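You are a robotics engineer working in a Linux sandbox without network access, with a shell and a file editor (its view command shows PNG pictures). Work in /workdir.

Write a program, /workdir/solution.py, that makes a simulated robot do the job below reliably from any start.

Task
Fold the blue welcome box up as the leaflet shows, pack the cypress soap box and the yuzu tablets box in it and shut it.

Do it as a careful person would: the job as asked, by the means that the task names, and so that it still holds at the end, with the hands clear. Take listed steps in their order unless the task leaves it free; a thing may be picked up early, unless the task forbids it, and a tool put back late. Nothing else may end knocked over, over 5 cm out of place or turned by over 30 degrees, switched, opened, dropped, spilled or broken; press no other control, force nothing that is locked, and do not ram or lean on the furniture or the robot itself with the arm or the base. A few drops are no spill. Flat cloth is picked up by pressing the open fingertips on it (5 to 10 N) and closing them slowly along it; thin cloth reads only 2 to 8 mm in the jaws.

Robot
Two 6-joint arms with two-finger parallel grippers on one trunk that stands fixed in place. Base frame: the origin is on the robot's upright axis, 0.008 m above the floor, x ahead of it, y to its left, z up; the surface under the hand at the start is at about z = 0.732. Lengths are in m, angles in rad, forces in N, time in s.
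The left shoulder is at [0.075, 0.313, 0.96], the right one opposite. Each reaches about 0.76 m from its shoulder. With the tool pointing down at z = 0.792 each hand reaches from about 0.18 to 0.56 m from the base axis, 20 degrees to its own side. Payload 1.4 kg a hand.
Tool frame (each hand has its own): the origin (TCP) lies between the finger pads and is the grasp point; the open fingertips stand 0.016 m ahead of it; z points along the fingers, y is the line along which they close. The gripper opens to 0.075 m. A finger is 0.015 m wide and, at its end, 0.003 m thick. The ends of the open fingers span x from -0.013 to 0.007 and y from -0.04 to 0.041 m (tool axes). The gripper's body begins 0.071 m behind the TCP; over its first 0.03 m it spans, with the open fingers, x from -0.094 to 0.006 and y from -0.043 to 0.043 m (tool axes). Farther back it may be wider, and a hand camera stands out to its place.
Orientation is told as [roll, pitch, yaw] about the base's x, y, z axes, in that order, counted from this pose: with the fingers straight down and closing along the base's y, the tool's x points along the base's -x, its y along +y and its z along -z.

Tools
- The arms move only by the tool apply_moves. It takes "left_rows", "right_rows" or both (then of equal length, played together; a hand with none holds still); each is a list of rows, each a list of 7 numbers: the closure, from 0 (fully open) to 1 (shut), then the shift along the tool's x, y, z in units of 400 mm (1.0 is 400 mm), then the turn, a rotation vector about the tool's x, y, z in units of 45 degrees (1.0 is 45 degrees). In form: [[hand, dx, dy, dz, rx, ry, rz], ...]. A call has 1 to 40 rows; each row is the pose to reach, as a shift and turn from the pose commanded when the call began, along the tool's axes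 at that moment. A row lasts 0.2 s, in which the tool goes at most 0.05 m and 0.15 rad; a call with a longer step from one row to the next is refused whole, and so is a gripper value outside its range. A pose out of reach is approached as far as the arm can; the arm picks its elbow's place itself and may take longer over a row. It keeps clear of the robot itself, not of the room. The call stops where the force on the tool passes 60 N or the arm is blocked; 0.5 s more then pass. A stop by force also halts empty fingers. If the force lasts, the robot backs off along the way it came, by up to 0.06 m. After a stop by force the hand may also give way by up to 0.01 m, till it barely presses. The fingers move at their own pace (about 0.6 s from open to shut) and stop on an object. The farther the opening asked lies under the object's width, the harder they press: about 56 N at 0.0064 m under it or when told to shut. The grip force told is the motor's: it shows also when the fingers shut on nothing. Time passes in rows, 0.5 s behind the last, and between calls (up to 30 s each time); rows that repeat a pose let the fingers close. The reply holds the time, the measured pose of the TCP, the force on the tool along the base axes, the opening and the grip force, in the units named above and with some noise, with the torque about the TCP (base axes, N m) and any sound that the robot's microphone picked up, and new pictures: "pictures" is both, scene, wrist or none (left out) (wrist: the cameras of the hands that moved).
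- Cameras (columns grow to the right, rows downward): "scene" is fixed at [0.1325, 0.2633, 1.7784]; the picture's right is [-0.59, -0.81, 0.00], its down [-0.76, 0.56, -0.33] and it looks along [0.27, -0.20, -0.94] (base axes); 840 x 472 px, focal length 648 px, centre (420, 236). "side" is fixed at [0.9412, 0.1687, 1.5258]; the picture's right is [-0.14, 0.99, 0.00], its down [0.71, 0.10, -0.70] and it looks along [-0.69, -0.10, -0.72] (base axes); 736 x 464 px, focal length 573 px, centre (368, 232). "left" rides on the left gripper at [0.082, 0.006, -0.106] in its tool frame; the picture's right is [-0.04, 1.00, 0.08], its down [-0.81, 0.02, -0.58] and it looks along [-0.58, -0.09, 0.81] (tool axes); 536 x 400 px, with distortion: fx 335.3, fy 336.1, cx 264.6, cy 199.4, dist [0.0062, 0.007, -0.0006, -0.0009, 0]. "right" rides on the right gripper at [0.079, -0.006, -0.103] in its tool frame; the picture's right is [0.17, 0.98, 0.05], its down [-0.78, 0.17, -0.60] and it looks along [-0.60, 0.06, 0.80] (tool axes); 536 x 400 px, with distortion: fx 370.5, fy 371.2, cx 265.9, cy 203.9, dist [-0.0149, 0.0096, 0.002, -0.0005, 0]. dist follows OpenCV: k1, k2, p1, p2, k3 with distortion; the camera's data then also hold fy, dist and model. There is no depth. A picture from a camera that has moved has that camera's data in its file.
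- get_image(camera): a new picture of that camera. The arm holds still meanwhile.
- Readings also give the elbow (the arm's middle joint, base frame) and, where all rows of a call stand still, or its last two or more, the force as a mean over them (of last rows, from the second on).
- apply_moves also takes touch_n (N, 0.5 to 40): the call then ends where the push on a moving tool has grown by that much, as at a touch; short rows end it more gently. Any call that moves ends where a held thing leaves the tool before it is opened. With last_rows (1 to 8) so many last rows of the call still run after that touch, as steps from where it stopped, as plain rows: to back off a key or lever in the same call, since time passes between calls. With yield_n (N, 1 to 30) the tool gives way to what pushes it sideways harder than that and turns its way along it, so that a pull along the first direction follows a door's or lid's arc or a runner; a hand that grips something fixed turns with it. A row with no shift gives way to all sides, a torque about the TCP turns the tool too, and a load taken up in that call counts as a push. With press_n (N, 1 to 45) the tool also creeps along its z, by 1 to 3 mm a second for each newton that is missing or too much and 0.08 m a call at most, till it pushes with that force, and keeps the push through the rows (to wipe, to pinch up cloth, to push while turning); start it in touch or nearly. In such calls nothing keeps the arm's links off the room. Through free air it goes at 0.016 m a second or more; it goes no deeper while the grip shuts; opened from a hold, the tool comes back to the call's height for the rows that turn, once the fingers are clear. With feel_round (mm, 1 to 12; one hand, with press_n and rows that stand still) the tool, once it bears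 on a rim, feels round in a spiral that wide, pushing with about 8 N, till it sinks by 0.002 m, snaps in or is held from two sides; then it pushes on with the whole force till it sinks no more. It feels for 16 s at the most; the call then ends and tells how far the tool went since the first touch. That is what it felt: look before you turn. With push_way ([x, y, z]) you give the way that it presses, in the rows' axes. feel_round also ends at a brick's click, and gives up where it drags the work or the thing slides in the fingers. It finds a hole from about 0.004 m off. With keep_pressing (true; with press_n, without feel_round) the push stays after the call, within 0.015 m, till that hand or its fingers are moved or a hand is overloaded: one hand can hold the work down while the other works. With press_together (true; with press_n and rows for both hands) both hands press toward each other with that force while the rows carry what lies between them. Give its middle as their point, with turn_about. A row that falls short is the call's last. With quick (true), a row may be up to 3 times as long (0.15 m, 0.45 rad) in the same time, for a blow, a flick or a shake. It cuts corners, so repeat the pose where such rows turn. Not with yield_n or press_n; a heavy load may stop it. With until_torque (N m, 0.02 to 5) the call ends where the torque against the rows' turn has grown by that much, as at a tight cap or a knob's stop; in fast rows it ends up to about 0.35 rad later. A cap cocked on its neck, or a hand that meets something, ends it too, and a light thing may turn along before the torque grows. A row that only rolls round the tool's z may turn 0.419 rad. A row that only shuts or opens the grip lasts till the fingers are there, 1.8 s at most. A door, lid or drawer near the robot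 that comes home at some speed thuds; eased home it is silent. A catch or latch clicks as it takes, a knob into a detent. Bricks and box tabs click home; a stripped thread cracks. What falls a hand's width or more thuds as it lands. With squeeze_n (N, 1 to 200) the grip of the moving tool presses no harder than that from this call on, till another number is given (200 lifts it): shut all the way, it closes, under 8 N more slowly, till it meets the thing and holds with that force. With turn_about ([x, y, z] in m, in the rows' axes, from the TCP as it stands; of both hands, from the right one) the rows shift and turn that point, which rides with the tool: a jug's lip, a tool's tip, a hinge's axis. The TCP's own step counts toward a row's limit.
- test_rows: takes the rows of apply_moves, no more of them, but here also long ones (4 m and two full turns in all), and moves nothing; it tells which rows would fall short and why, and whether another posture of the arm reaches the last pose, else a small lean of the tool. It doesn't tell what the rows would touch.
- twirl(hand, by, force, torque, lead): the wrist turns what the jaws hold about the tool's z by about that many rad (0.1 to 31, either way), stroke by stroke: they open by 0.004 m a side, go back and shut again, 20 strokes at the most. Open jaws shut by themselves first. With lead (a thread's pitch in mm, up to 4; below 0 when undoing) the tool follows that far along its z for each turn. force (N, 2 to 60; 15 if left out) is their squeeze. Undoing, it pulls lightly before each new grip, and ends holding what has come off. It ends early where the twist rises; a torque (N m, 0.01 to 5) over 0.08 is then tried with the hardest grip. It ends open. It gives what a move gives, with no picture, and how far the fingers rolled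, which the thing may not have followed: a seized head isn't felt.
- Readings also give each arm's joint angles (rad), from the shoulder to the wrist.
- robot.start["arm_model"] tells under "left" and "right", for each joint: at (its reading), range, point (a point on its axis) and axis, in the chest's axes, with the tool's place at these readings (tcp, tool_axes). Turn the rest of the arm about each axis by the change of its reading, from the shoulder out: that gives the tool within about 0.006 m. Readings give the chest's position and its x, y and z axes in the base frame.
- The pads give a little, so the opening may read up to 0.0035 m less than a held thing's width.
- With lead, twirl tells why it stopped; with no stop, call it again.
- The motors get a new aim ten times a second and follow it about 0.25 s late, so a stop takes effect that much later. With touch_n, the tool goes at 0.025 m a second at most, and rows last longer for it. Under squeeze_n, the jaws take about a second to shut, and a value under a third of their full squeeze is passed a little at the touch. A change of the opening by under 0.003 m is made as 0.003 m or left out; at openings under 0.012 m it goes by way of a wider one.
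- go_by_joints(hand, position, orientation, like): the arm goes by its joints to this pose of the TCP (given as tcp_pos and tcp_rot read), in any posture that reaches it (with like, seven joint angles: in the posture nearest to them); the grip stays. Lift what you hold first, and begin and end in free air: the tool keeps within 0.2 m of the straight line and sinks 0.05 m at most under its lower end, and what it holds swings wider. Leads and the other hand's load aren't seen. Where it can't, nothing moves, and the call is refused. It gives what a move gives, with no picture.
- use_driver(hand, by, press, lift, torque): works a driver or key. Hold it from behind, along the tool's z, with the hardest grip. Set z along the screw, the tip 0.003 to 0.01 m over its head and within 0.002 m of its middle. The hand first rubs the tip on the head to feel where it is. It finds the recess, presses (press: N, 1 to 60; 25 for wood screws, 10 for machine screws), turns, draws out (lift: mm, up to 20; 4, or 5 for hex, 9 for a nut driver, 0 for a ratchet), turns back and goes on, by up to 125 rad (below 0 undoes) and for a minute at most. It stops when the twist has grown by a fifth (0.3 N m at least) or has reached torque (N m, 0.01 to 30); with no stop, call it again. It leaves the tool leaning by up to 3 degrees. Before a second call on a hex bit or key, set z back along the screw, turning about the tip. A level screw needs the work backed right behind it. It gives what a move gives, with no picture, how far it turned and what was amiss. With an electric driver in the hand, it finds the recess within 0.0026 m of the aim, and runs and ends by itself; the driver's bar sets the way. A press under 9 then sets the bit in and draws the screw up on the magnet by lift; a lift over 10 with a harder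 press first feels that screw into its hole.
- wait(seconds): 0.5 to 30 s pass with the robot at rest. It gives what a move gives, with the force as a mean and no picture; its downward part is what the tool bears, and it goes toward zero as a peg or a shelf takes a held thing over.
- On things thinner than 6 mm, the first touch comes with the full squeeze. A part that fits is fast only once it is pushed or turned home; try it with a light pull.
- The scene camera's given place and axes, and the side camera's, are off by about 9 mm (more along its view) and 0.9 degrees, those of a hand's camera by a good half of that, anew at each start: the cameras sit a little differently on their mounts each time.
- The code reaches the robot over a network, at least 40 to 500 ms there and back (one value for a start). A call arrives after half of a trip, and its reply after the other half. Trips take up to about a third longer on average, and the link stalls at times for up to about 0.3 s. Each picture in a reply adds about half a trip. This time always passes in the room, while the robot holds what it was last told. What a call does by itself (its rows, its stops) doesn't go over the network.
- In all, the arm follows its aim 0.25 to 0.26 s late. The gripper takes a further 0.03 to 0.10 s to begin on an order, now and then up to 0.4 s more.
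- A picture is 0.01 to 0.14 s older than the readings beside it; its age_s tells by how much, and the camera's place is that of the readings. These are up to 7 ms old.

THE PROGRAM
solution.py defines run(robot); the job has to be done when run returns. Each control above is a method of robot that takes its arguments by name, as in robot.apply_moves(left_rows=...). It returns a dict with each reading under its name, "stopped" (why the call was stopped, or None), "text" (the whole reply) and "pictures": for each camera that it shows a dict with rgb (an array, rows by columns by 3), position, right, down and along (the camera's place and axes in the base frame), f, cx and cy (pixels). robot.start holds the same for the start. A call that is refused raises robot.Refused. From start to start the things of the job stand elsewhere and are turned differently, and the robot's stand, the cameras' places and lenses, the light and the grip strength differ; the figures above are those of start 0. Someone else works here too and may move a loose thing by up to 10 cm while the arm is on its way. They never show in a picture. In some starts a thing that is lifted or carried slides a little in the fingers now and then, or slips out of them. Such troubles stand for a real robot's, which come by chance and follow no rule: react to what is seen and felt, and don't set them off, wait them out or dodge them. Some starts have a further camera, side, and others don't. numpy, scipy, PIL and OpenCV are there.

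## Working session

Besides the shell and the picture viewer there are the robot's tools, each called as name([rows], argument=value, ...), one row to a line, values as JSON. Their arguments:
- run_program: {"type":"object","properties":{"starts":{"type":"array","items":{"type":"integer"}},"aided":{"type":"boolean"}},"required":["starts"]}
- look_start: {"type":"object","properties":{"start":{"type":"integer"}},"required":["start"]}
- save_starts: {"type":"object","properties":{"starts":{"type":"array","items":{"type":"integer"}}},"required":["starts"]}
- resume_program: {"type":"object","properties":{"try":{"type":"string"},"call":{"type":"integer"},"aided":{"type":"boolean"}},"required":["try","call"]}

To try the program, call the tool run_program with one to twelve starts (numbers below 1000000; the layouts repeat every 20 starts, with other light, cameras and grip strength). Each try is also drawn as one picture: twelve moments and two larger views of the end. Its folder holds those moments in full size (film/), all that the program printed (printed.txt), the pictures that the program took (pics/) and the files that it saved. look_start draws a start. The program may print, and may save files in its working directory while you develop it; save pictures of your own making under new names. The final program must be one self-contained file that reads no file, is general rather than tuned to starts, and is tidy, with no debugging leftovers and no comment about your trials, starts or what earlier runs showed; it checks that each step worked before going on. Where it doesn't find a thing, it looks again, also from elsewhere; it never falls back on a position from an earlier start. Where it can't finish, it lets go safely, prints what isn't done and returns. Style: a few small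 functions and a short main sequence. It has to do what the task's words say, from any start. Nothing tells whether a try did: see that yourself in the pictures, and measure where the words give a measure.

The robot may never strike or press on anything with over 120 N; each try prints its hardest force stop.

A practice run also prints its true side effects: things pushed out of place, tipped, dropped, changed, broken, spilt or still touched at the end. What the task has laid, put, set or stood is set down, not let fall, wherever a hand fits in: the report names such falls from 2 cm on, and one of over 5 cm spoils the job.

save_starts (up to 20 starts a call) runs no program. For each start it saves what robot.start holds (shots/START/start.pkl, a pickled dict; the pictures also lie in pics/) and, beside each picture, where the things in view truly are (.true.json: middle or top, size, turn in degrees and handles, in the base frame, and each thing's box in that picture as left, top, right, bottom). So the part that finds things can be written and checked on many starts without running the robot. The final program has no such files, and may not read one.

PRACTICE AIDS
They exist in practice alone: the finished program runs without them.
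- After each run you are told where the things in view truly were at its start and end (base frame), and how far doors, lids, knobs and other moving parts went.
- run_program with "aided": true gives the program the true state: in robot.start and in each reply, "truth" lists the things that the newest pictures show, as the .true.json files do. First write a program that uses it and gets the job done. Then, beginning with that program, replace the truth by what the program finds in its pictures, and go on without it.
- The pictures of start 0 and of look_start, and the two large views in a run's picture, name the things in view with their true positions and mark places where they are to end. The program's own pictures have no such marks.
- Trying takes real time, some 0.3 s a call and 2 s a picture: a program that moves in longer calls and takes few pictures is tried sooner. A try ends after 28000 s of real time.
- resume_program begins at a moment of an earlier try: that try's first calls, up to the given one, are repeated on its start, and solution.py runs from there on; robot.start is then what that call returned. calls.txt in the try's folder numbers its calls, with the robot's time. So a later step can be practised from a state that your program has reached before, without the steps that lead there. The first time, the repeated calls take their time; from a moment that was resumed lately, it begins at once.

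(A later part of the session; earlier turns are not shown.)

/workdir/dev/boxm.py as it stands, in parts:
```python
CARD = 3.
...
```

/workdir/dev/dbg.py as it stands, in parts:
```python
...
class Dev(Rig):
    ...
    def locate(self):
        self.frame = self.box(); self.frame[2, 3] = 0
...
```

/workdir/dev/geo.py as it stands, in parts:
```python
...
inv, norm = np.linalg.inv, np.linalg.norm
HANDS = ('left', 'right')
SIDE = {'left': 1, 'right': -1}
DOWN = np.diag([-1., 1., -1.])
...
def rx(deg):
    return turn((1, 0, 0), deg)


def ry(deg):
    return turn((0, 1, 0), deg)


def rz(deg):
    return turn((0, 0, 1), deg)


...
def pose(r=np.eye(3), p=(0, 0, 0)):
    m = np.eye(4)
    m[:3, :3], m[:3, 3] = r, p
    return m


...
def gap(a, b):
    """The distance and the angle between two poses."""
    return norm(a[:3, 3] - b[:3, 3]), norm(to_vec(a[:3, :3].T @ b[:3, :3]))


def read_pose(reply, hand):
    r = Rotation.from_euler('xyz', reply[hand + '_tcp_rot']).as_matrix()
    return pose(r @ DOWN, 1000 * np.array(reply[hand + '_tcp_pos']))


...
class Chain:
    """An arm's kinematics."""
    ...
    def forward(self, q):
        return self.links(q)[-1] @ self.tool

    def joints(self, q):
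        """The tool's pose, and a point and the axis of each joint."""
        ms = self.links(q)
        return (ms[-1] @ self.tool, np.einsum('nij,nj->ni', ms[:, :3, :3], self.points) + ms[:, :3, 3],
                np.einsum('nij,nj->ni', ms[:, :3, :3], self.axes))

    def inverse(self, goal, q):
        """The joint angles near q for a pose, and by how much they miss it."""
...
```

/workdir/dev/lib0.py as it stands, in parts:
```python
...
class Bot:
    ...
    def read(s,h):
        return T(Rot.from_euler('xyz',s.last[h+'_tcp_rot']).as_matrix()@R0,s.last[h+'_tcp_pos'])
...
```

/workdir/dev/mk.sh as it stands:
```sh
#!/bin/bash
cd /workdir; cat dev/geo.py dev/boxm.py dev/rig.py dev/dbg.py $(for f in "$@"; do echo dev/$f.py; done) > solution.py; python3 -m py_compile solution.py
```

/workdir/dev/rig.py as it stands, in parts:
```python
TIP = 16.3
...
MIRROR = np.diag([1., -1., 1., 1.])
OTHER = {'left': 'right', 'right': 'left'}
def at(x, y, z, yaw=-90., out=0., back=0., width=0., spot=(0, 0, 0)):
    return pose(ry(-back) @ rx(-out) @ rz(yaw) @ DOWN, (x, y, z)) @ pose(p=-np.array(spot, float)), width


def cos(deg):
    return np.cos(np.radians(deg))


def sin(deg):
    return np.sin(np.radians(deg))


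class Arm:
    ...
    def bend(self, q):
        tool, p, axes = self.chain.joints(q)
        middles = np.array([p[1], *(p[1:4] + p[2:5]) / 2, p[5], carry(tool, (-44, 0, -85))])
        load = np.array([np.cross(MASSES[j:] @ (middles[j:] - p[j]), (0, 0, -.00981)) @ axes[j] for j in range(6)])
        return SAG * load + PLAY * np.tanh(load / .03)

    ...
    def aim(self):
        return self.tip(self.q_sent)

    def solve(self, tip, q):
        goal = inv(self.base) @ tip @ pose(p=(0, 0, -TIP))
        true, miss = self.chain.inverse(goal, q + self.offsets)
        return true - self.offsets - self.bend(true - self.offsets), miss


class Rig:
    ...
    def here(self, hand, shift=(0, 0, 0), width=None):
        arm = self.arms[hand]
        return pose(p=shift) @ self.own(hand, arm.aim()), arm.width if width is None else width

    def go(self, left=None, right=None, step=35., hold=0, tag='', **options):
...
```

```bash
cd /workdir && cat dev/geo.py dev/boxm.py dev/rig.py dev/dbg.py
```

```text
import cv2
import numpy as np
from scipy.spatial.transform import Rotation

inv, norm = np.linalg.inv, np.linalg.norm
HANDS = ('left', 'right')
SIDE = {'left': 1, 'right': -1}
DOWN = np.diag([-1., 1., -1.])


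def turn(axis, deg):
    x, y, z = axis
    k = np.array([[0, -z, y], [z, 0, -x], [-y, x, 0]], float)
    a = np.radians(deg)
    return np.eye(3) + np.sin(a) * k + (1 - np.cos(a)) * k @ k


def rx(deg):
    return turn((1, 0, 0), deg)


def ry(deg):
    return turn((0, 1, 0), deg)


def rz(deg):
    return turn((0, 0, 1), deg)


def from_vec(v):
    n = norm(v)
    return turn(np.asarray(v) / n, n) if n > 1e-12 else np.eye(3)


def to_vec(r):
    return Rotation.from_matrix(r).as_rotvec(degrees=True)


def pose(r=np.eye(3), p=(0, 0, 0)):
    m = np.eye(4)
    m[:3, :3], m[:3, 3] = r, p
    return m


def nudge(v):
    """The pose for a shift v[:3] and a rotation vector v[3:]."""
    return pose(from_vec(v[3:6]), v[:3])


def about(point, axis, deg):
    r = turn(axis, deg)
    return pose(r, point - r @ point)


def carry(m, points):
    return np.asarray(points, float) @ m[:3, :3].T + m[:3, 3]


def between(a, b, s):
    return pose(a[:3, :3] @ from_vec(s * to_vec(a[:3, :3].T @ b[:3, :3])), a[:3, 3] * (1 - s) + b[:3, 3] * s)


def gap(a, b):
    """The distance and the angle between two poses."""
    return norm(a[:3, 3] - b[:3, 3]), norm(to_vec(a[:3, :3].T @ b[:3, :3]))


def read_pose(reply, hand):
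    r = Rotation.from_euler('xyz', reply[hand + '_tcp_rot']).as_matrix()
    return pose(r @ DOWN, 1000 * np.array(reply[hand + '_tcp_pos']))


def camera_pose(pic):
    r = Rotation.from_matrix(np.stack([pic['right'], pic['down'], pic['along']], 1)).as_matrix()
    return pose(r, 1000 * np.array(pic['position']))


def project(pic, cam, points):
    p = (np.asarray(points, float) - cam[:3, 3]) @ cam[:3, :3]
    z = np.maximum(p[..., 2], 1.)
    x, y = p[..., 0] / z, p[..., 1] / z
    k1, k2, p1, p2 = pic.get('dist', np.zeros(5))[:4]
    r = np.minimum(x * x + y * y, 2.)
    f, near = 1 + k1 * r + k2 * r * r, r < 2
    x, y = (x * f + near * (2 * p1 * x * y + p2 * (r + 2 * x * x)),
            y * f + near * (p1 * (r + 2 * y * y) + 2 * p2 * x * y))
    return np.stack([pic['f'] * x + pic['cx'] - .5, pic.get('fy', pic['f']) * y + pic['cy'] - .5], -1)


def sample(image, uv):
    uv = np.clip(uv, -1e4, 1e4).astype(np.float32)
    return cv2.remap(image, uv[..., 0], uv[..., 1], cv2.INTER_LINEAR)


class Chain:
    """An arm's kinematics."""
    USED = [0, 1, 3, 4, 5, 6]

    def __init__(self, start, hand):
        m, chest = start['arm_model'][hand], np.array(start['chest position'])
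        self.at, self.range = (np.degrees(m[k])[self.USED] for k in ('at', 'range'))
        self.points = 1000 * (np.array(m['point'])[self.USED] + chest)
        self.axes = np.array([a / norm(a) for a in np.array(m['axis'])[self.USED]])
        self.tool = pose(Rotation.from_matrix(np.array(m['tool_axes']).T).as_matrix(), 1000 * (m['tcp'] + chest))

    def links(self, q):
        m, out = np.eye(4), []
        for point, axis, deg in zip(self.points, self.axes, q - self.at):
            m = m @ about(point, axis, deg)
            out.append(m)
        return np.array(out)

    def forward(self, q):
        return self.links(q)[-1] @ self.tool

    def joints(self, q):
        """The tool's pose, and a point and the axis of each joint."""
        ms = self.links(q)
        return (ms[-1] @ self.tool, np.einsum('nij,nj->ni', ms[:, :3, :3], self.points) + ms[:, :3, 3],
                np.einsum('nij,nj->ni', ms[:, :3, :3], self.axes))

    def inverse(self, goal, q):
        """The joint angles near q for a pose, and by how much they miss it."""
        for _ in range(30):
            m, points, axes = self.joints(q)
            miss = np.r_[goal[:3, 3] - m[:3, 3], 3 * to_vec(goal[:3, :3] @ m[:3, :3].T)]
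            if norm(miss) < .02:
                break
            j = np.vstack([np.radians(np.cross(axes, m[:3, 3] - points)).T, 3 * axes.T])
            step = np.linalg.solve(j.T @ j + 1e-3 * np.eye(6), j.T @ miss)
            q = np.clip(q + step * min(1, 25 / np.abs(step).max()), *self.range.T)
        return q, norm(miss)


def read_joints(chain, reply, hand):
    return chain.inverse(read_pose(reply, hand), np.degrees(reply[hand + '_joint angles'])[Chain.USED])[0]

CARD = 3.


def blank_panels():
    """name: (parent, hinge point, hinge axis, outline, which sides of the outline are cut edges)."""
    def mirrored(half):
        return half + [(x, -y) for x, y in half[::-1]]

    corner = [(238, 77.4), (246.5, 76), (254.5, 70.8), (259.6, 62.7), (260.9, 54)]
    out = {'floor': (None, (0, 0), (0, 0, 1), mirrored([(-51.5, 93.2), (51.5, 93.2)]), []),
           'front': ('floor', (-51.5, 0), (0, 1, 0),
                     mirrored([(-109.4, 11), (-109.4, 90), (-51.5, 90)]), [0, 4]),
           'back': ('floor', (51.5, 0), (0, -1, 0), mirrored([(51.5, 90), (109.5, 90)]), []),
           'lid': ('back', (109.5, 0), (0, -1, 0), mirrored([(109.5, 82.2), (209, 82.2)]), []),
           'tuck': ('lid', (209, 0), (0, -1, 0), mirrored([(209, 77.3)] + corner), range(11))}
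    ear = [(54.8, 90), (54.8, 134.7), (57.8, 137.7), (91.7, 137.7), (106, 113.2), (107.9, 90)]
    wing = [(111.2, 82.2), (117.6, 99.8), (128.1, 112.1), (140, 121.9), (155, 131.1), (185.9, 131.1), (202.4, 82.2)]
    for hand, s in SIDE.items():
        for name, parent, y, outline, cut in (
                ('front ear', 'front', 90, [(-x, y) for x, y in ear], [2, 3, 4]),
                ('back ear', 'back', 90, ear, [2, 3, 4]),
                ('wing', 'lid', 82.2, wing, range(6)),
                ('outer', 'floor', 93.2, [(-52.8, 93.2), (-52.8, 151.4), (52.8, 151.4), (52.8, 93.2)], []),
                ('top', hand + ' outer', 151.4, [(-49, 151.4), (-49, 158.1), (49, 158.1), (49, 151.4)], []),
                ('inner', hand + ' top', 158.1,
                 [(-48.8, 158.1), (-46, 214.6), (-11, 214.6), (11, 214.6), (46, 214.6), (48.8, 158.1)], [0, 1, 3, 4])):
            out[f'{hand} {name}'] = (parent, (0, s * y), (s, 0, 0), [(x, s * v) for x, v in outline], cut)
    return {k: (parent, np.r_[at, 0.], axis, np.c_[outline, np.zeros(len(outline))], cut)
            for k, (parent, at, axis, outline, cut) in out.items()}


PANELS = blank_panels()


def panel_poses(folds):
    out = {None: np.eye(4)}
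    for name, (parent, at, axis, _, _) in PANELS.items():
        out[name] = out[parent] @ about(at, axis, folds.get(name, 0.))
    return out


def edge_points():
    """Points along the cut edges, their outward normals and their panels' numbers."""
    rows = []
    for n, (_, _, _, outline, cut) in enumerate(PANELS.values()):
        for i in cut:
            a, b = outline[i], outline[(i + 1) % len(outline)]
            out = np.cross(b - a, (0, 0, 1)) / norm(b - a)
            out *= np.sign(out @ (a - outline.mean(0)))
            count = max(1, int(norm(b - a) / 4))
            rows += [np.r_[a + (b - a) * (k + 1) / (count + 1), out, n, i] for k in range(count)]
    for s in (1, -1):
        rows += [np.r_[x, s * y, 0, 0, s * o, 0, 0, o] for x in (-7, -2.5, 2.5, 7) for y, o in ((84.6, 1), (89.1, -1))]
        rows += [np.r_[10.7 * o, s * 86.8, 0, -o, 0, 0, 0, 2] for o in (1, -1)]
    rows = np.array(rows)
    return rows[:, :3], rows[:, 3:6], rows[:, 6].astype(int), rows[:, 7].astype(int)


EDGE, EDGE_OUT, EDGE_PANEL, EDGE_ID = edge_points()

TIP = 16.3
OPEN = 75.
MASSES = np.array([.1, 1.47, .98, .47, .4, .65])
SAG = np.array([0, .05, .05, .35, .1, 0])
PLAY = np.array([0, 0, 0, .12, .1, 0])


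MIRROR = np.diag([1., -1., 1., 1.])
OTHER = {'left': 'right', 'right': 'left'}


def at(x, y, z, yaw=-90., out=0., back=0., width=0., spot=(0, 0, 0)):
    return pose(ry(-back) @ rx(-out) @ rz(yaw) @ DOWN, (x, y, z)) @ pose(p=-np.array(spot, float)), width


def cos(deg):
    return np.cos(np.radians(deg))


def sin(deg):
    return np.sin(np.radians(deg))


class Arm:
    def __init__(self, start, hand):
        self.hand, self.chain = hand, Chain(start, hand)
        self.offsets, self.base = np.zeros(6), np.eye(4)
        self.q = read_joints(self.chain, start, hand)
        self.sent, self.q_sent = read_pose(start, hand), self.q
        self.width = 1000 * start[hand + '_gripper_width']

    def bend(self, q):
        tool, p, axes = self.chain.joints(q)
        middles = np.array([p[1], *(p[1:4] + p[2:5]) / 2, p[5], carry(tool, (-44, 0, -85))])
        load = np.array([np.cross(MASSES[j:] @ (middles[j:] - p[j]), (0, 0, -.00981)) @ axes[j] for j in range(6)])
        return SAG * load + PLAY * np.tanh(load / .03)

    def tip(self, q=None):
        q = self.q if q is None else q
        return self.base @ self.chain.forward(q + self.offsets + self.bend(q)) @ pose(p=(0, 0, TIP))

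    def aim(self):
        return self.tip(self.q_sent)

    def solve(self, tip, q):
        goal = inv(self.base) @ tip @ pose(p=(0, 0, -TIP))
        true, miss = self.chain.inverse(goal, q + self.offsets)
        return true - self.offsets - self.bend(true - self.offsets), miss


class Rig:
    def __init__(self, robot):
        self.robot, self.reply, self.frame = robot, robot.start, np.eye(4)
        self.arms = {hand: Arm(robot.start, hand) for hand in HANDS}

    def note(self, reply, tag=''):
        if 'left_tcp_pos' in reply:
            self.reply = reply
            for hand, arm in self.arms.items():
                arm.q = read_joints(arm.chain, reply, hand)
        return reply

    def own(self, hand, m):
        m = inv(self.frame) @ m
        return m if hand == 'left' else MIRROR @ m @ MIRROR

    def here(self, hand, shift=(0, 0, 0), width=None):
        arm = self.arms[hand]
        return pose(p=shift) @ self.own(hand, arm.aim()), arm.width if width is None else width

    def go(self, left=None, right=None, step=35., hold=0, tag='', **options):
        ways = {h: w if isinstance(w, list) else [w] for h, w in (('left', left), ('right', right)) if w is not None}
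        rows = {h: [(self.arms[h].aim(), self.arms[h].width)] for h in ways}
        for i in range(max(map(len, ways.values()))):
            goals = {}
            for h, way in ways.items():
                goal, width = way[min(i, len(way) - 1)]
                goals[h] = (self.frame @ (goal if h == 'left' else MIRROR @ goal @ MIRROR), width)
            count = max(int(max(np.divide(gap(rows[h][-1][0], goals[h][0]), (step, 7.5)))) + 1 for h in ways)
            for h, (goal, width) in goals.items():
                last, was = rows[h][-1]
                rows[h] += [(between(last, goal, s), was + s * (width - was)) for s in np.arange(1, count + 1) / count]
        plan = {}
        for h in ways:
            arm, plan[h] = self.arms[h], []
            q = arm.q_sent
            worst = 0
            for tip, width in rows[h][1:] + rows[h][-1:] * hold:
                q, miss = arm.solve(tip, q)
                worst = max(worst, miss)
                plan[h].append((q, arm.chain.forward(q), width))
            if worst > 1:
                print('  out of reach', tag, h, round(worst), q.round())
        total = len(plan[h])
        for i in range(0, total, 40):
            args = {}
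            for h in ways:
                steps = [(inv(self.arms[h].sent) @ m, w) for _, m, w in plan[h][i:i + 40]]
                args[h + '_rows'] = [[float(np.clip(1 - w / OPEN, 0, 1)), *(m[:3, 3] / 400).tolist(),
                                      *(to_vec(m[:3, :3]) / 45).tolist()] for m, w in steps]
            reply = self.robot.apply_moves(**args, **options)
            for h in ways:
                arm = self.arms[h]
                arm.q_sent, arm.sent, arm.width = plan[h][min(total, i + 40) - 1]
            self.note(reply, tag)
            short = [h for h in ways if reply['stopped'] or f'{h} hand out of reach' in reply['text']]
            if short:
                for h in short:
                    self.arms[h].q_sent, self.arms[h].sent = self.arms[h].q, read_pose(reply, h)
                break
        return reply

import pickle, time, glob
np.set_printoptions(precision=1, suppress=True, linewidth=200)
TN = {'front': 'front wall', 'back': 'back wall', 'lid': 'lid', 'tuck': 'tuck flap'}
for _h in HANDS:
    TN.update({f'{_h} {a}': f'{_h} {b}' for a, b in (('front ear', 'front ear'), ('back ear', 'back ear'), ('outer', 'outer wall'), ('top', 'wall top'), ('inner', 'inner wall'), ('wing', 'lid wing'))})
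KNOWN = ('time', 'left_', 'right_', 'left joints', 'right joints', 'chest', 'taken')
def ints(v): return ','.join(str(int(round(x))) for x in v)
def short(k): return ''.join(w[0] for w in k.split()) if ' ' in k else k
class Dev(Rig):
    moved = HANDS
    def __init__(self, robot, cal, prev=None):
        self.log, self.truth, self.shown, self.n0 = [], {}, {}, 0
        if 'arm_model' not in robot.start:
            robot.start['arm_model'] = pickle.load(open(f'/workdir/runs/{cal}/log.pkl', 'rb'))[0]['arm_model']
        Rig.__init__(self, robot)
        C = pickle.load(open('/workdir/dev/cal0.pkl', 'rb'))
        for h, a in self.arms.items():
            a.offsets, a.base, a.mount = C[cal, h]['off'], C[cal, h]['base'], C[cal, h]['mount']
        self.W = C[cal, h]['W']
        if prev:
            L = pickle.load(open(glob.glob(f'/workdir/runs/{prev}*')[0] + '/log.pkl', 'rb'))
            e = min((e for e in L if 'time' in e), key=lambda e: abs(e['time'] - robot.start['time']))
            self.frame, self.truth, self.n0 = e['frame'], e['alltruth'], e['n']
            for h, a in self.arms.items(): a.q_sent, a.sent, a.width = e['sent'][h]
        self.note(robot.start, 'start')
    def note(self, reply, tag=''):
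        Rig.note(self, reply)
        self.fresh = set()
        for t in reply.get('truth') or []:
            self.truth[t['name']] = t; self.fresh.add(t['name'])
        for l in reply['text'].split('\n'):
            if not l.startswith(KNOWN): print('  !', len(self.log), tag, l.replace('out of reach, approached as far as the arm can', '')[:150])
        A = self.arms
        self.log.append(dict(reply, pictures=reply.get('pictures') or {}, tag=tag, n=self.n0 + len(self.log), frame=self.frame, alltruth=dict(self.truth), tbox=self.box(), tfolds=self.folds(),
                             qs={h: A[h].q for h in A}, ws={h: 1000 * self.reply[h + '_gripper_width'] for h in A}, cal={h: (A[h].offsets, A[h].base, A[h].mount) for h in A}, sent={h: (A[h].q_sent, A[h].sent, A[h].width) for h in A}))
        return reply
    def go(self, left=None, right=None, **k):
        self.moved = [h for h, w in (('left', left), ('right', right)) if w is not None]
        o = Rig.go(self, left, right, **k)
        if k.get('tag'): self.show(k['tag'])
        return o
    def folds(self):
        return {k: self.truth.get('blue welcome box ' + v, {}).get('now', 0.) for k, v in TN.items()}
    def box(self):
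        t = self.truth['blue welcome box']
        return self.W @ pose(rz(t['yaw'] + 90), 1000 * np.array(t['centre']) - [0, 0, 1.5])
    def locate(self):
        self.frame = self.box(); self.frame[2, 3] = 0
    def show(self, tag, *cams):
        fr = set(self.fresh)
        for c in cams:
            self.note(self.robot.get_image(camera=c), tag); fr |= self.fresh
        f = self.folds(); b = inv(self.frame) @ self.box()
        ch = {k: v for k, v in f.items() if abs(v - self.shown.get(k, 0)) > 1.5}; self.shown.update(ch)
        s = ' '.join(f"{short(k)}={v:.0f}" for k, v in ch.items())
        e = ' '.join(f"{h[0]} {ints(self.own(h, a.tip())[:3, 3])} e{ints((self.own(h, a.tip()) - self.own(h, a.aim()))[:3, 3])}" + (f" w{1000 * self.reply[h + '_gripper_width']:.0f}" if abs(1000 * self.reply[h + '_gripper_width'] - a.width) > 2 else '') for h, a in self.arms.items() if h in self.moved)
        bb = [*b[:3, 3], to_vec(b[:3, :3])[2], self.truth['blue welcome box']['tilt']]
        print(f"#{len(self.log) - 1} {tag}: {s} |{' box ' + ints(bb) if max(map(abs, bb)) > 1.5 else ''}| {e}")
    def save(self):
        print('n0', self.n0, {short(k): round(v) for k, v in self.folds().items()})
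        pickle.dump(self.log, open('log.pkl', 'wb'))
```

```bash
cd /workdir && cat dev/steps.py dev/e4.py dev/view.py
```

```text
CORNER = (6.5, 0, 0)
PARK = at(0, 230, 170, out=20)


def move(r, hand, way, **k):
    return r.go(**{hand: way}, **k)


def hold(r, hand, x, y, out=35, push=12, width=60):
    move(r, hand, [at(x, y + 40, 80, out=out, width=width, spot=CORNER), at(x, y, 14, out=out, width=width, spot=CORNER)])
    move(r, hand, at(x, y, CARD - push, out=out, width=width, spot=CORNER), step=6)


def let_go(r, hand):
    move(r, hand, [r.here(hand, (0, 0, 25)), r.here(hand, (0, 40, 100))], step=20)


def wing_edge(a, radius, drop=0., y=98, out=20):
    return at(51.5 + radius * cos(a), y, radius * sin(a) - drop, yaw=-72, out=out, spot=CORNER)


def raise_lid(r, hand):
    hold(r, OTHER[hand], -5, 30)
    move(r, hand, [wing_edge(0, 153, -80, 100), wing_edge(0, 153, -10, 100)])
    move(r, hand, wing_edge(0, 153, 1, 100), step=4, tag='down')
    move(r, hand, wing_edge(0, 137, 1, 95), step=4, tag='press')
    for a in (15, 30, 45, 60, 75, 90):
        move(r, hand, [wing_edge(b, 137, 1, 95) for b in (a - 7.5, a)], step=8, tag=f'lift{a}')
    move(r, hand, [wing_edge(a, 137, 1, 95) for a in (75, 60, 45)] + [wing_edge(45, 170, 1, 110), at(120, 220, 150, out=20)], tag='off')
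    let_go(r, OTHER[hand])


def slide(r, goal):
    way = lambda z: at(0, 125, z, out=25, width=50, spot=CORNER)
    r.go([way(80), way(14)], [way(80), way(14)])
    r.go(way(-3), way(-3), step=6, tag='press')
    r.frame = goal
    r.go(way(-3), way(-3), step=10, tag='slid')
    r.go([way(15), way(80)], [way(15), way(80)], step=15, tag='up')

def run(robot):
    r=Dev(robot,'005_start9')
    try:
        r.go(PARK,PARK,squeeze_n=12); r.show('park','scene')
        slide(r,r.W@pose(p=(315,0,747.5))); r.locate()
        r.go(PARK,PARK)
        raise_lid(r,'right'); r.locate()
        slide(r,r.W@pose(p=(360,0,747.5))); r.locate()
        r.go(PARK,PARK,tag='park')
    finally: r.save()
import sys,glob
for f in('geo','boxm','rig','dbg'): exec(open(f'/workdir/dev/{f}.py').read())
from scipy.spatial import ConvexHull
def boxp(x,y,z): return np.array([(a,b,c) for a in x for b in y for c in z],float)
def cyl(a,b,r):
    a,b=np.array(a,float),np.array(b,float); d=(b-a)/norm(b-a); u=np.cross(d,[.3,.5,.81]); u/=norm(u); v=np.cross(d,u)
    return np.array([e+r*(u*np.cos(t)+v*np.sin(t)) for e in(a,b) for t in np.arange(10)*np.pi/5])
def hand_parts(w):
    P=[]
    for s in(1,-1):
        sec=[(0,-5,1.7),(26,-31,6),(45,-50,14.5),(54,-62,18.5),(66,-90,23.7),(82,-90,23.7)]
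        for a,b in zip(sec,sec[1:]): P.append(np.vstack([boxp((x,6.5),(s*w/2,s*(w/2+t)),(-h,)) for h,x,t in(a,b)]))
    return P+[boxp((-94,6),(-41,41),(-84,-104)),cyl((-44,0,-104),(-44,0,-215),29),boxp((-20,90),(-4,4),(-131,-139)),boxp((75,105),(-18,18),(-118,-150))]
def arm_parts(arm,q,w):
    tip=arm.tip(q); _,p,ax=arm.chain.joints(q+arm.offsets); p=carry(arm.base,p); a=arm.base[:3,:3]@ax[4]; c=carry(tip,(-44,0,-186)); a=a*np.sign(a@(p[4]-c))
    return [carry(tip,x) for x in hand_parts(w)]+[cyl(c+30*a,c+92*a,31),cyl(c,p[3],28),cyl(p[3],p[2],28)]
def box_parts(B,folds):
    M=panel_poses(folds)
    return {k:carry(B@pose(p=(0,0,1.5))@M[k],np.vstack([v[3]+[0,0,1.5],v[3]-[0,0,1.5]])) for k,v in PANELS.items()}
def draw(parts,az,el,size=(400,330),sc=.95,ctr=(10,0,85),text=''):
    R=(rz(az)@ry(el)); d,r,u=R[:,0],-R[:,1],R[:,2]; W,H=size
    im=np.full((H,W,3),235,np.uint8); zb=np.full((H,W),1e9)
    for pts,col in parts:
        q=np.stack([(pts-ctr)@r*sc+W/2,H/2-(pts-ctr)@u*sc,(pts-ctr)@d],1); h=ConvexHull(q)
        for tri,eq in zip(h.simplices,h.equations):
            if eq[2]>-1e-3: continue
            t=q[tri,:2]; x0,y0=np.maximum(t.min(0).astype(int),0); x1,y1=np.minimum(t.max(0).astype(int)+2,(W,H))
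            if x1<=x0 or y1<=y0: continue
            m=np.zeros((y1-y0,x1-x0),np.uint8); cv2.fillConvexPoly(m,np.round((t-(x0,y0))*16).astype(np.int32),1,shift=4)
            X,Y=np.meshgrid(np.arange(x0,x1),np.arange(y0,y1)); z=np.clip(-(eq[0]*X+eq[1]*Y+eq[3])/eq[2],q[tri,2].min(),q[tri,2].max()); m=(m>0)&(z<zb[y0:y1,x0:x1])
            zb[y0:y1,x0:x1][m]=z[m]; im[y0:y1,x0:x1][m]=np.array(col)*(.62+.38*(eq[:3]@[-.4,-.6,-.69]))
    e=np.abs(cv2.Laplacian(np.minimum(zb,2000),cv2.CV_64F))>8; im[e]=im[e]*.55
    cv2.putText(im,text,(3,14),0,.45,(0,0,200),1); return im
def scene(arms,qs,ws,B,folds,F=np.eye(4)):
    P=[(carry(inv(F),x),(120,230,150) if h=='left' else (140,170,255)) for h in HANDS for x in arm_parts(arms[h],qs[h],ws[h])]
    for k,x in box_parts(B,folds).items(): P.append((carry(inv(F),x),(255,210,120) if 'ear' in k or 'wing' in k or k=='tuck' else (255,150,90)))
    return P
VIEWS={'o':(35,30),'p':(-35,30),'f':(0,1),'s':(90,1),'t':(0,89),'l':(-90,1),'b':(150,30)}
if __name__=='__main__':
    run=sorted(glob.glob(f'/workdir/runs/{sys.argv[1]}*'))[0]; L=pickle.load(open(run+'/log.pkl','rb')); vs=sys.argv[3] if len(sys.argv)>3 else 'os'
    sc=float(sys.argv[4]) if len(sys.argv)>4 else .95; ctr=eval(sys.argv[5]) if len(sys.argv)>5 else (10,0,85)
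    O=[]
    for i in map(int,sys.argv[2].split(',')):
        e=L[i]; arms={h:Arm(L[0],h) for h in HANDS}
        for h in HANDS: arms[h].offsets,arms[h].base=e['cal'][h][:2]
        P=scene(arms,e['qs'],e['ws'],e['tbox'],e['tfolds'],e['frame'])
        O+=[draw(P,*VIEWS[v],sc=sc,ctr=ctr,text=f"{i} {e['tag']}") for v in vs]
    n=3 if len(vs)==3 else 4
    while len(O)%n and len(O)>n: O.append(O[0]*0)
    cv2.imwrite('/workdir/v/m.png',np.vstack([np.hstack(O[i:i+n]) for i in range(0,len(O),n)]))
```

View /workdir/start0/pics/000_side.png

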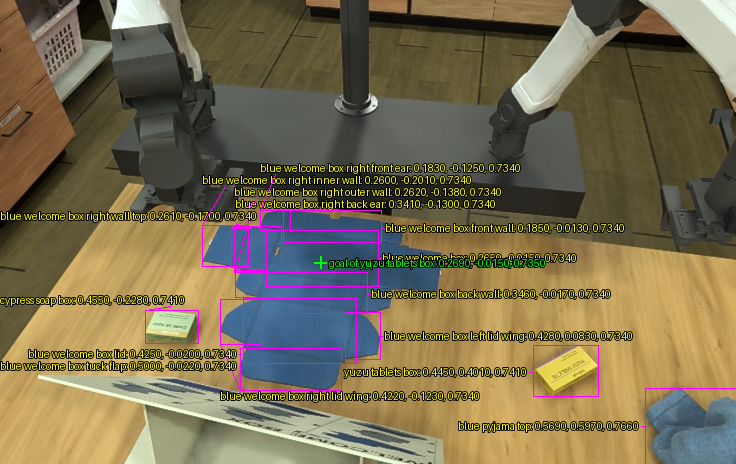

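```bash
cd /workdir && cat dev/fit0.py dev/mkcal.py dev/e2.py dev/mont.py
```

```text
import pickle,sys
exec(open('/workdir/dev/geo.py').read()); exec(open('/workdir/dev/boxm.py').read())
np.set_printoptions(precision=2,suppress=True,linewidth=170)
def maps(pic):
    f=pic['rgb'].astype(np.float32); D=f[...,2]-f[...,0]; g=cv2.GaussianBlur(f,(0,0),.8)
    return D,(g[...,2]-g[...,0])/(g.sum(2)+30)
def find_edges(pic,cam,P,N,reach):
    D,c=pic['m']; uv=project(pic,cam,P); t=np.cross(N,[0,0,1]); tt=project(pic,cam,P+t)-uv; n=tt[:,::-1]*[1,-1]; n/=norm(n,axis=1)[:,None]+1e-9
    n*=np.sign(((project(pic,cam,P+N)-uv)*n).sum(1))[:,None]
    s=np.arange(-reach-4,reach+4.01,.5); L=uv[:,None]+s[None,:,None]*n[:,None]
    tg=n[:,None,::-1]*[1,-1]
    d=(sample(D,L)+sample(D,L+tg)+sample(D,L-tg))/3; cc=sample(c,L)
    g=d[:,6:-10]-d[:,10:-6]; ok=(cc[:,3:-13]>.1)&(np.minimum(cc[:,13:-3],cc[:,16:])<-.07)
    k=np.argmax((g*ok)[:,1:-1],1)+1; i=np.arange(len(k)); a,b,e=g[i,k-1],g[i,k],g[i,k+1]
    good=ok[i,k]&(b>=a)&(b>=e)&(b>8)
    off=s[8:-8][k]+.25*(a-e)/np.minimum(a-2*b+e,-1e-3)
    H,W=D.shape; m=uv+off[:,None]*n; good&=(m[:,0]>5)&(m[:,0]<W-6)&(m[:,1]>5)&(m[:,1]<H-6)
    return good,m,n
G=np.stack(np.meshgrid(np.arange(-125,280,5.),np.arange(-240,240,5.),[1.5]),-1).reshape(-1,3)
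INS=np.array([max(cv2.pointPolygonTest(v[3][:,:2].astype(np.float32),(float(g[0]),float(g[1])),True) for v in PANELS.values()) for g in G])
G=G[INS>-25]; INS=np.where(INS[INS>-25]>=0,1,-1)
def fit(pic,cam):
    pic['m']=maps(pic); c=pic['m'][1]; c=((c>.1)*1.-(c<-.1)).astype(np.float32)
    for step,rg in((1.5,9),(.5,1.5)):
        best=[]
        for a in np.arange(-rg,rg+.1,step):
            for b in np.arange(-rg,rg+.1,step):
                for r in (-2*step,0,2*step):
                    C=cam@nudge([0,0,0,a,b,r]); best.append(((sample(c,project(pic,C,G)[None])[0]*INS).sum(),C))
        cam=max(best,key=lambda x:x[0])[1]
    P=EDGE+[0,0,1.5]
    for reach in(16,12,8,5,3,2,2):
        good,m,n=find_edges(pic,cam,P,EDGE_OUT,reach)
        f=lambda x:((project(pic,cam@nudge(x),P[good])-m[good])*n[good]).sum(1)
        for _ in range(3):
            r=f(np.zeros(6)); J=np.stack([(f(e*.01)-r)/.01 for e in np.eye(6)],1); w=1/(1+(r/(reach/4))**2)
            H=J.T@(J*w[:,None])+np.eye(6)*.02; cam=cam@nudge(-np.linalg.solve(H,J.T@(w*r)))
    return cam,H,good,m,n,r
if __name__=='__main__':
  out=[]
  for run in sys.argv[1:]:
    L=pickle.load(open(f'/workdir/runs/{run}/log.pkl','rb'))
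    t=[t for t in L[0]['truth'] if t['name']=='blue welcome box'][0]; B=pose(rz(t['yaw']+90),1000*np.array(t['centre']))
    for i,e in enumerate(L):
        if e['tag']!='cal': continue
        for h,p in e['pictures'].items():
            c0=inv(B)@camera_pose(p); cam,H,good,m,n,r=fit(p,c0); d=inv(c0)@cam
            out.append(dict(run=run,i=i,h=h,cam=cam,H=H,good=good,m=m,n=n,r=r,pic={k:v for k,v in p.items() if k not in('rgb','m')},e={k:v for k,v in e.items() if k!='pictures'},B=B,start={k:v for k,v in L[0].items() if k!='pictures'}))
            if i%3==0: print(run,i,h,good.sum(),np.round(np.median(abs(r)),2),d[:3,3],to_vec(d[:3,:3]))
  pickle.dump(out,open('/workdir/dev/cal.pkl','wb'))
__name__='x'
exec(open('/workdir/dev/fit0.py').read()); exec(open('/workdir/dev/rig.py').read())
D=pickle.load(open('/workdir/dev/cal.pkl','rb'))
OUT={}
for run in('005_start9','005_start18'):
  for h in HANDS:
    S=[d for d in D if d['run']==run and d['h']==h and np.median(abs(d['r']))<.3 and d['good'].sum()>70]
    A=Arm(S[0]['start'],h); K=A.chain; C=inv(read_pose(S[0]['e'],h))@camera_pose(S[0]['pic'])
    for d in S:
        d['q']=read_joints(K,d['e'],h); d['q']+=A.bend(d['q'])
        cov=inv(d['H'])*.8**2+np.diag([.3]*3+[.08]*3)**2; d['W']=np.linalg.cholesky(inv(cov)).T
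    def res(x,tool=False):
        o=[]
        for d in S:
            M=inv(d['B']@nudge(x[6:12]))@K.forward(d['q']+x[:6]); Cc=C@nudge(x[12:18]); e=inv(M)@d['cam']@inv(Cc) if tool else inv(d['cam'])@M@Cc
            e=np.r_[e[:3,3],to_vec(e[:3,:3])]; o.append(e if tool else d['W']@e)
        return np.ravel(o)
    sg=np.r_[[2]*6,[8]*3,[1]*3,3,3,6,[.5]*3]; x=np.zeros(18)
    for it in range(4):
        r=res(x); J=np.stack([(res(x+.01*e)-r)/.01 for e in np.eye(18)],1); w=1/(1+(r/3)**2) if it>1 else r*0+1
        x-=np.linalg.solve(J.T@(J*w[:,None])+np.diag(sg**-2.),J.T@(w*r)+x/sg**2)
    print(run,h,res(x,True).reshape(-1,6).std(0))
    OUT[run,h]=dict(off=x[:6],base=inv(d['B']@nudge(x[6:12])@pose(p=[0,0,-1.5])),mount=C@nudge(x[12:18]),W=inv(d['B']@pose(p=[0,0,-1.5])))
pickle.dump(OUT,open('/workdir/dev/cal0.pkl','wb'))
def boxT(b):
    t=b.truth['blue welcome box']; return T(Rz(t['yaw']+90),t['centre'])
def run(robot):
    b=Bot(robot); t=time.time(); B=boxT(b); rng=np.random.default_rng(1)
    park={'left':T(R0,[.28,.45,1.0]),'right':T(R0,[.28,-.45,1.0])}
    try:
        b.move(left=(park['left'],0.),right=(park['right'],0.),pictures='scene')
        for h,s in(('left',1),('right',-1)):
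            K=Kin(robot.start,h); C=inv(b.read(h))@camT(b.pic(h)['pictures'][h]); n=0
            while n<22:
                R=B[:3,:3]@Rz(rng.uniform(-160,160))@Ry(rng.uniform(-25,50))@Rx(rng.uniform(-35,35))@R0
                tgt=app(B,[rng.uniform(-.02,.12),rng.uniform(-.1,.1),0]); d=rng.uniform(.22,.42)
                Rc=R@C[:3,:3]; pc=tgt-d*(Rc@[0,-.15,1]); G=T(R,pc-R@C[:3,3])
                q0=np.array(b.last[h+'_joint angles'])[JJ]; q,er=K.ik(G,q0)
                if er>1e-4 or (np.minimum(q-K.lim[:,0],K.lim[:,1]-q)<.1).any(): continue
                ok=True; qq=q0
                for u in np.linspace(0,1,12)[1:]:
                    M=lerp(b.cmd[h],G,u); qq,er=K.ik(M,qq)
                    pts=app(M,[[0,0,.016],[.1,0,-.12],[-.09,0,-.06],[-.13,0,-.15],[-.04,0,-.22],[0,.06,-.04],[0,-.06,-.04]])
                    if er>1e-4 or pts[:,2].min()<B[2,3]+.04 or pts[:,0].min()<.17 or pts[:,0].max()>B[0,3]+.18: ok=False; break
                if not ok: continue
                b.move(**{h:G},hold=1,pictures='wrist',tag='cal'); n+=1
            b.move(**{h:park[h]})
    finally: b.save()
import sys,pickle,numpy as np,cv2
# usage: mont.py run [cams] [from] [to] [cols] [scale]
run=sys.argv[1]; cams=sys.argv[2].split(',') if len(sys.argv)>2 else ['left','right','scene','side']
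a=int(sys.argv[3]) if len(sys.argv)>3 else 0; b=int(sys.argv[4]) if len(sys.argv)>4 else 999
cols=int(sys.argv[5]) if len(sys.argv)>5 else 4; w=int(sys.argv[6]) if len(sys.argv)>6 else 480
import glob
run=glob.glob(f'/workdir/runs/{run}_*')[0]
L=pickle.load(open(run+'/log.pkl','rb')); I=[]
for i,e in enumerate(L):
    for c,p in e['pictures'].items():
        if c in cams and i>0:
            im=p['rgb'][:,:,::-1].copy(); h=w*3//4
            s=min(w/im.shape[1],h/im.shape[0]); im=cv2.resize(im,None,fx=s,fy=s,interpolation=cv2.INTER_AREA if s<1 else cv2.INTER_CUBIC)
            im=(255*(im/255.)**0.7).astype(np.uint8)
            o=np.zeros((h,w,3),np.uint8); o[:im.shape[0],:im.shape[1]]=im[:h,:w]
            cv2.putText(o,f'{len(I)}:{i} {c} {e["tag"]}',(3,16),0,.5,(0,255,255),1); I.append(o)
print(len(I)); I=I[a:b]
while len(I)%cols: I.append(I[0]*0)
cv2.imwrite('/workdir/v/m.png',np.vstack([np.hstack(I[i:i+cols]) for i in range(0,len(I),cols)]))
```

```bash
cd /workdir && cat > dev/t.py <<'E'
for f in('geo','boxm','rig','dbg'): exec(open(f'/workdir/dev/{f}.py').read())
np.set_printoptions(precision=2)
L=pickle.load(open('/workdir/runs/011_start9/log.pkl','rb'))
for h in HANDS:
    K=Chain(L[0],h)
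    for e in L:
        if 'time' not in e or h+'_torque' not in e: continue
        q=e['qs'][h]; m,p,ax=K.joints(q); F=np.array(e[h+'_wrist_force']); T=np.array(e[h+'_torque'])
        tau=np.cross(ax,(m[:3,3]-p)/1000)@F+ax@T
        d=e['sent'][h][0]-q
        if norm(F)>3: print(h[0],e['n'],e['tag'],F.round(),d,-tau)
E
python3 dev/t.py | awk 'NR<24'
```

```text
l 1  [ 4. -0.  0.] [ 0.27  0.1   0.09 -0.38  0.07  0.05] [-0.1   0.19  1.28  1.01  0.14  0.17]
l 4 press [-1.  1.  6.] [ 0.05  0.96  0.2  -0.78 -0.24  0.16] [ 0.2   1.22  0.3  -0.35  0.01 -0.1 ]
l 5 slid [3. 2. 4.] [ 0.58  1.05  0.66 -0.57 -1.75  0.59] [ 1.08  1.43  1.44  0.43 -0.45  0.23]
l 9  [-2.  1.  7.] [ 0.15  1.7   0.21 -0.32  0.79 -0.19] [-0.32  1.69  0.32 -0.17  0.44 -0.12]
l 10  [-1.  1.  6.] [ 0.13  1.71  0.24 -0.34  0.77 -0.22] [ 0.02  1.64  0.52 -0.06  0.31 -0.12]
l 11 down [-1.  1.  5.] [ 0.13  1.71  0.24 -0.34  0.77 -0.22] [-0.05  1.44  0.42 -0.07  0.33 -0.12]
l 12 press [-1.  2.  6.] [ 0.13  1.71  0.24 -0.34  0.77 -0.22] [ 0.21  1.55  0.35 -0.08  0.21 -0.04]
l 13 lift15 [-1.  1.  6.] [ 0.14  1.69  0.25 -0.4   1.   -0.22] [-0.02  1.66  0.56 -0.03  0.28 -0.12]
l 14 lift30 [-1.  2.  5.] [ 0.14  1.69  0.25 -0.4   1.   -0.22] [ 0.36  1.25  0.13 -0.18  0.13 -0.07]
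l 15 lift45 [-1.  2.  7.] [ 0.14  1.69  0.25 -0.4   1.   -0.22] [ 0.22  1.99  0.85  0.11  0.29 -0.08]
l 16 lift60 [-1.  2.  5.] [ 0.14  1.69  0.25 -0.4   1.   -0.22] [ 0.19  1.16 -0.02 -0.27  0.23 -0.14]
l 17 lift75 [-1.  1.  6.] [ 0.14  1.69  0.25 -0.4   1.   -0.22] [-0.09  1.66  0.68  0.06  0.36 -0.11]
l 18 lift90 [-1.  2.  6.] [ 0.14  1.69  0.25 -0.4   1.   -0.22] [ 0.05  1.47  0.37 -0.08  0.31 -0.11]
l 19 off [-1.  3.  5.] [ 0.16  1.67  0.2  -0.23  1.07 -0.22] [ 0.21  1.23 -0.04 -0.29  0.27 -0.08]
l 20  [ 1. -2. -2.] [-0.4  -0.42 -0.29  0.67 -0.25 -0.5 ] [-0.15 -0.57 -0.04  0.27 -0.07  0.02]
l 22 press [ 2. -0.  4.] [-0.04  1.08 -0.02 -0.79  0.17 -0.04] [ 0.25  1.38  1.45  0.4  -0.    0.03]
l 23 slid [-2.  1.  3.] [-0.13  1.15 -0.28 -0.79  0.28  0.  ] [ 0.12  0.47 -0.3  -0.42  0.02 -0.13]
l 25 park [ 4. -1.  0.] [-0.16 -0.41  0.29 -0.24  0.21 -0.04] [0.06 0.22 1.2  0.94 0.1  0.11]
r 1  [-1. -3. -3.] [-0.12  0.15 -0.43  0.27 -0.32 -0.36] [ 0.52 -0.87 -1.44 -0.54 -0.35  0.02]
r 3  [-2.  0.  3.] [ 0.14  0.72 -0.6   0.33 -0.21 -0.16] [-0.52  0.75  0.07 -0.25  0.31 -0.22]
r 4 press [-4. -4.  7.] [ 0.14  1.27 -0.24 -0.63 -0.02 -0.15] [ 0.23  1.34 -0.66 -0.86 -0.01 -0.14]
r 5 slid [2. 1. 4.] [-0.04  0.73  0.58  1.46  0.7  -0.48] [-0.02  1.58  1.74  0.65  0.26  0.01]
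r 7  [4. 3. 1.] [ 0.61 -0.01 -0.04 -0.4   0.12  0.81] [-0.28  0.25  1.55  1.19  0.21  0.1 ]
```

```bash
cd /workdir && python3 - <<'E'
s=open('dev/rig.py').read()
s=s.replace("PLAY = np.array([0, 0, 0, .12, .1, 0])\n","PLAY = np.array([0, 0, 0, .12, .1, 0])\nSTIFF = np.array([80, 80, 80, 30, 15, 15])\n")
s=s.replace('''def at(x, y, z, yaw=-90., out=0., back=0., width=0., spot=(0, 0, 0)):
    return pose(ry(-back) @ rx(-out) @ rz(yaw) @ DOWN, (x, y, z)) @ pose(p=-np.array(spot, float)), width
''','''def at(x, y, z, yaw=-90., out=0., back=0., width=0., spot=(0, 0, 0), push=(0, 0, 0)):
    return pose(ry(-back) @ rx(-out) @ rz(yaw) @ DOWN, (x, y, z)) @ pose(p=-np.array(spot, float)), np.r_[width, push]
''')
s=s.replace('''    def solve(self, tip, q):
        goal = inv(self.base) @ tip @ pose(p=(0, 0, -TIP))
        true, miss = self.chain.inverse(goal, q + self.offsets)
        return true - self.offsets - self.bend(true - self.offsets), miss
''','''    def solve(self, tip, push, q):
        tip = inv(self.base) @ tip
        true, miss = self.chain.inverse(tip @ pose(p=(0, 0, -TIP)), q + self.offsets)
        _, points, axes = self.chain.joints(true)
        give = np.degrees(np.cross(axes, tip[:3, 3] - points) @ (push @ self.base[:3, :3]) / 1000 / STIFF)
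        return true - self.offsets - self.bend(true - self.offsets) + give, miss
''')
s=s.replace('''        self.width = 1000 * start[hand + '_gripper_width']
''','''        self.goal, self.effort = None, np.r_[1000 * start[hand + '_gripper_width'], 0, 0, 0]
''')
s=s.replace("        return self.tip(self.q_sent)\n","        return self.tip(self.q_sent) if self.goal is None else self.goal\n")
s=s.replace("arm.width if width is None else width\n","np.r_[arm.effort[0] if width is None else width, 0, 0, 0]\n")
s=s.replace("rows = {h: [(self.arms[h].aim(), self.arms[h].width)] for h in ways}","rows = {h: [(self.arms[h].aim(), self.arms[h].effort)] for h in ways}")
s=s.replace('''                goal, width = way[min(i, len(way) - 1)]
                goals[h] = (self.frame @ (goal if h == 'left' else MIRROR @ goal @ MIRROR), width)
''','''                goal, effort = way[min(i, len(way) - 1)]
                goals[h] = (self.frame @ (goal if h == 'left' else MIRROR @ goal @ MIRROR),
                            np.r_[effort[0], self.frame[:3, :3] @ (effort[1:] * (1, SIDE[h], 1))])
''')
s=s.replace("count = max(int(max(np.divide(gap(rows[h][-1][0], goals[h][0]), (step, 7.5)))) + 1 for h in ways)",
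"count = max(int(max(*np.divide(gap(rows[h][-1][0], goals[h][0]), (step, 7.)),\n                                norm((rows[h][-1][1] - goals[h][1])[1:]) / 4)) + 1 for h in ways)")
s=s.replace('''            for tip, width in rows[h][1:] + rows[h][-1:] * hold:
                q, miss = arm.solve(tip, q)''','''            for tip, effort in rows[h][1:] + rows[h][-1:] * hold:
                q, miss = arm.solve(tip, effort[1:], q)''')
s=s.replace("plan[h].append((q, arm.chain.forward(q), width))","plan[h].append((q, arm.chain.forward(q), tip, effort))")
s=s.replace("steps = [(inv(self.arms[h].sent) @ m, w) for _, m, w in plan[h][i:i + 40]]","steps = [(inv(self.arms[h].sent) @ m, effort[0]) for _, m, _, effort in plan[h][i:i + 40]]")
s=s.replace("arm.q_sent, arm.sent, arm.width = plan","arm.q_sent, arm.sent, arm.goal, arm.effort = plan")
s=s.replace('''                    self.arms[h].q_sent, self.arms[h].sent = self.arms[h].q, read_pose(reply, h)
''','''                    arm = self.arms[h]
                    arm.q_sent, arm.sent, arm.goal = arm.q, read_pose(reply, h), None
                    arm.effort = arm.effort * (1, 0, 0, 0)
''')
open('dev/rig.py','w').write(s)
s=open('dev/dbg.py').read()
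s=s.replace("a.q_sent, a.sent, a.width = e['sent'][h]","a.q_sent, a.sent, a.goal, a.effort = e['sent'][h]").replace("A[h].sent, A[h].width)","A[h].sent, A[h].goal, A[h].effort)").replace("- a.width) > 2","- a.effort[0]) > 2")
open('dev/dbg.py','w').write(s)
E
cat > dev/steps.py <<'E'

CORNER = (6.5, 0, 0)
PARK = at(0, 230, 170, out=20)


def move(r, hand, way, **k):
    return r.go(**{hand: way}, **k)


def hold(r, hand, x, y, out=35, force=14, width=60):
    k = dict(out=out, width=width, spot=CORNER)
    move(r, hand, [at(x, y + 40, 90, **k), at(x, y, 14, **k)])
    move(r, hand, [at(x, y, CARD, **k), at(x, y, CARD, push=(0, 0, -force), **k)], step=6, tag='hold')


def let_go(r, hand):
    move(r, hand, [r.here(hand), r.here(hand, (0, 0, 15)), r.here(hand, (0, 40, 100))], step=25)


def wing_edge(a, radius, drop=1., force=0.):
    return at(51.5 + radius * cos(a), 97, radius * sin(a) - drop, yaw=-72, push=(-force * cos(a), 0, -force * sin(a)))


def raise_lid(r, hand):
    hold(r, OTHER[hand], -10, 30)
    r.locate()
    move(r, hand, [wing_edge(0, 153, -80), wing_edge(0, 153, -10)])
    move(r, hand, wing_edge(0, 153, 2), step=4, tag='down')
    move(r, hand, wing_edge(0, 147, 2, 5), step=4, tag='press')
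    for a in (8, 20, 40, 60, 80):
        move(r, hand, [wing_edge(b, 146, 2, 5 * cos(a) ** 2) for b in (a - 6, a)], step=4 if a < 10 else 12, tag=f'lift{a}')
    move(r, hand, [wing_edge(a, 146) for a in (70, 55, 40)] + [wing_edge(40, 170), at(120, 220, 150, out=20)], tag='off')
    let_go(r, OTHER[hand])


def slide(r, goal):
    way = lambda z, f=0: at(0, 125, z, out=25, width=50, spot=CORNER, push=(0, 0, -f))
    r.go([way(80), way(14)], [way(80), way(14)])
    r.go(way(CARD, 4), way(CARD, 4), step=6)
    r.frame = goal
    r.go(way(CARD, 4), way(CARD, 4), step=10)
    r.go([way(15), way(80)], [way(15), way(80)], step=15, tag='slid')
E
dev/mk.sh steps e4
```

```text
(no output)
```

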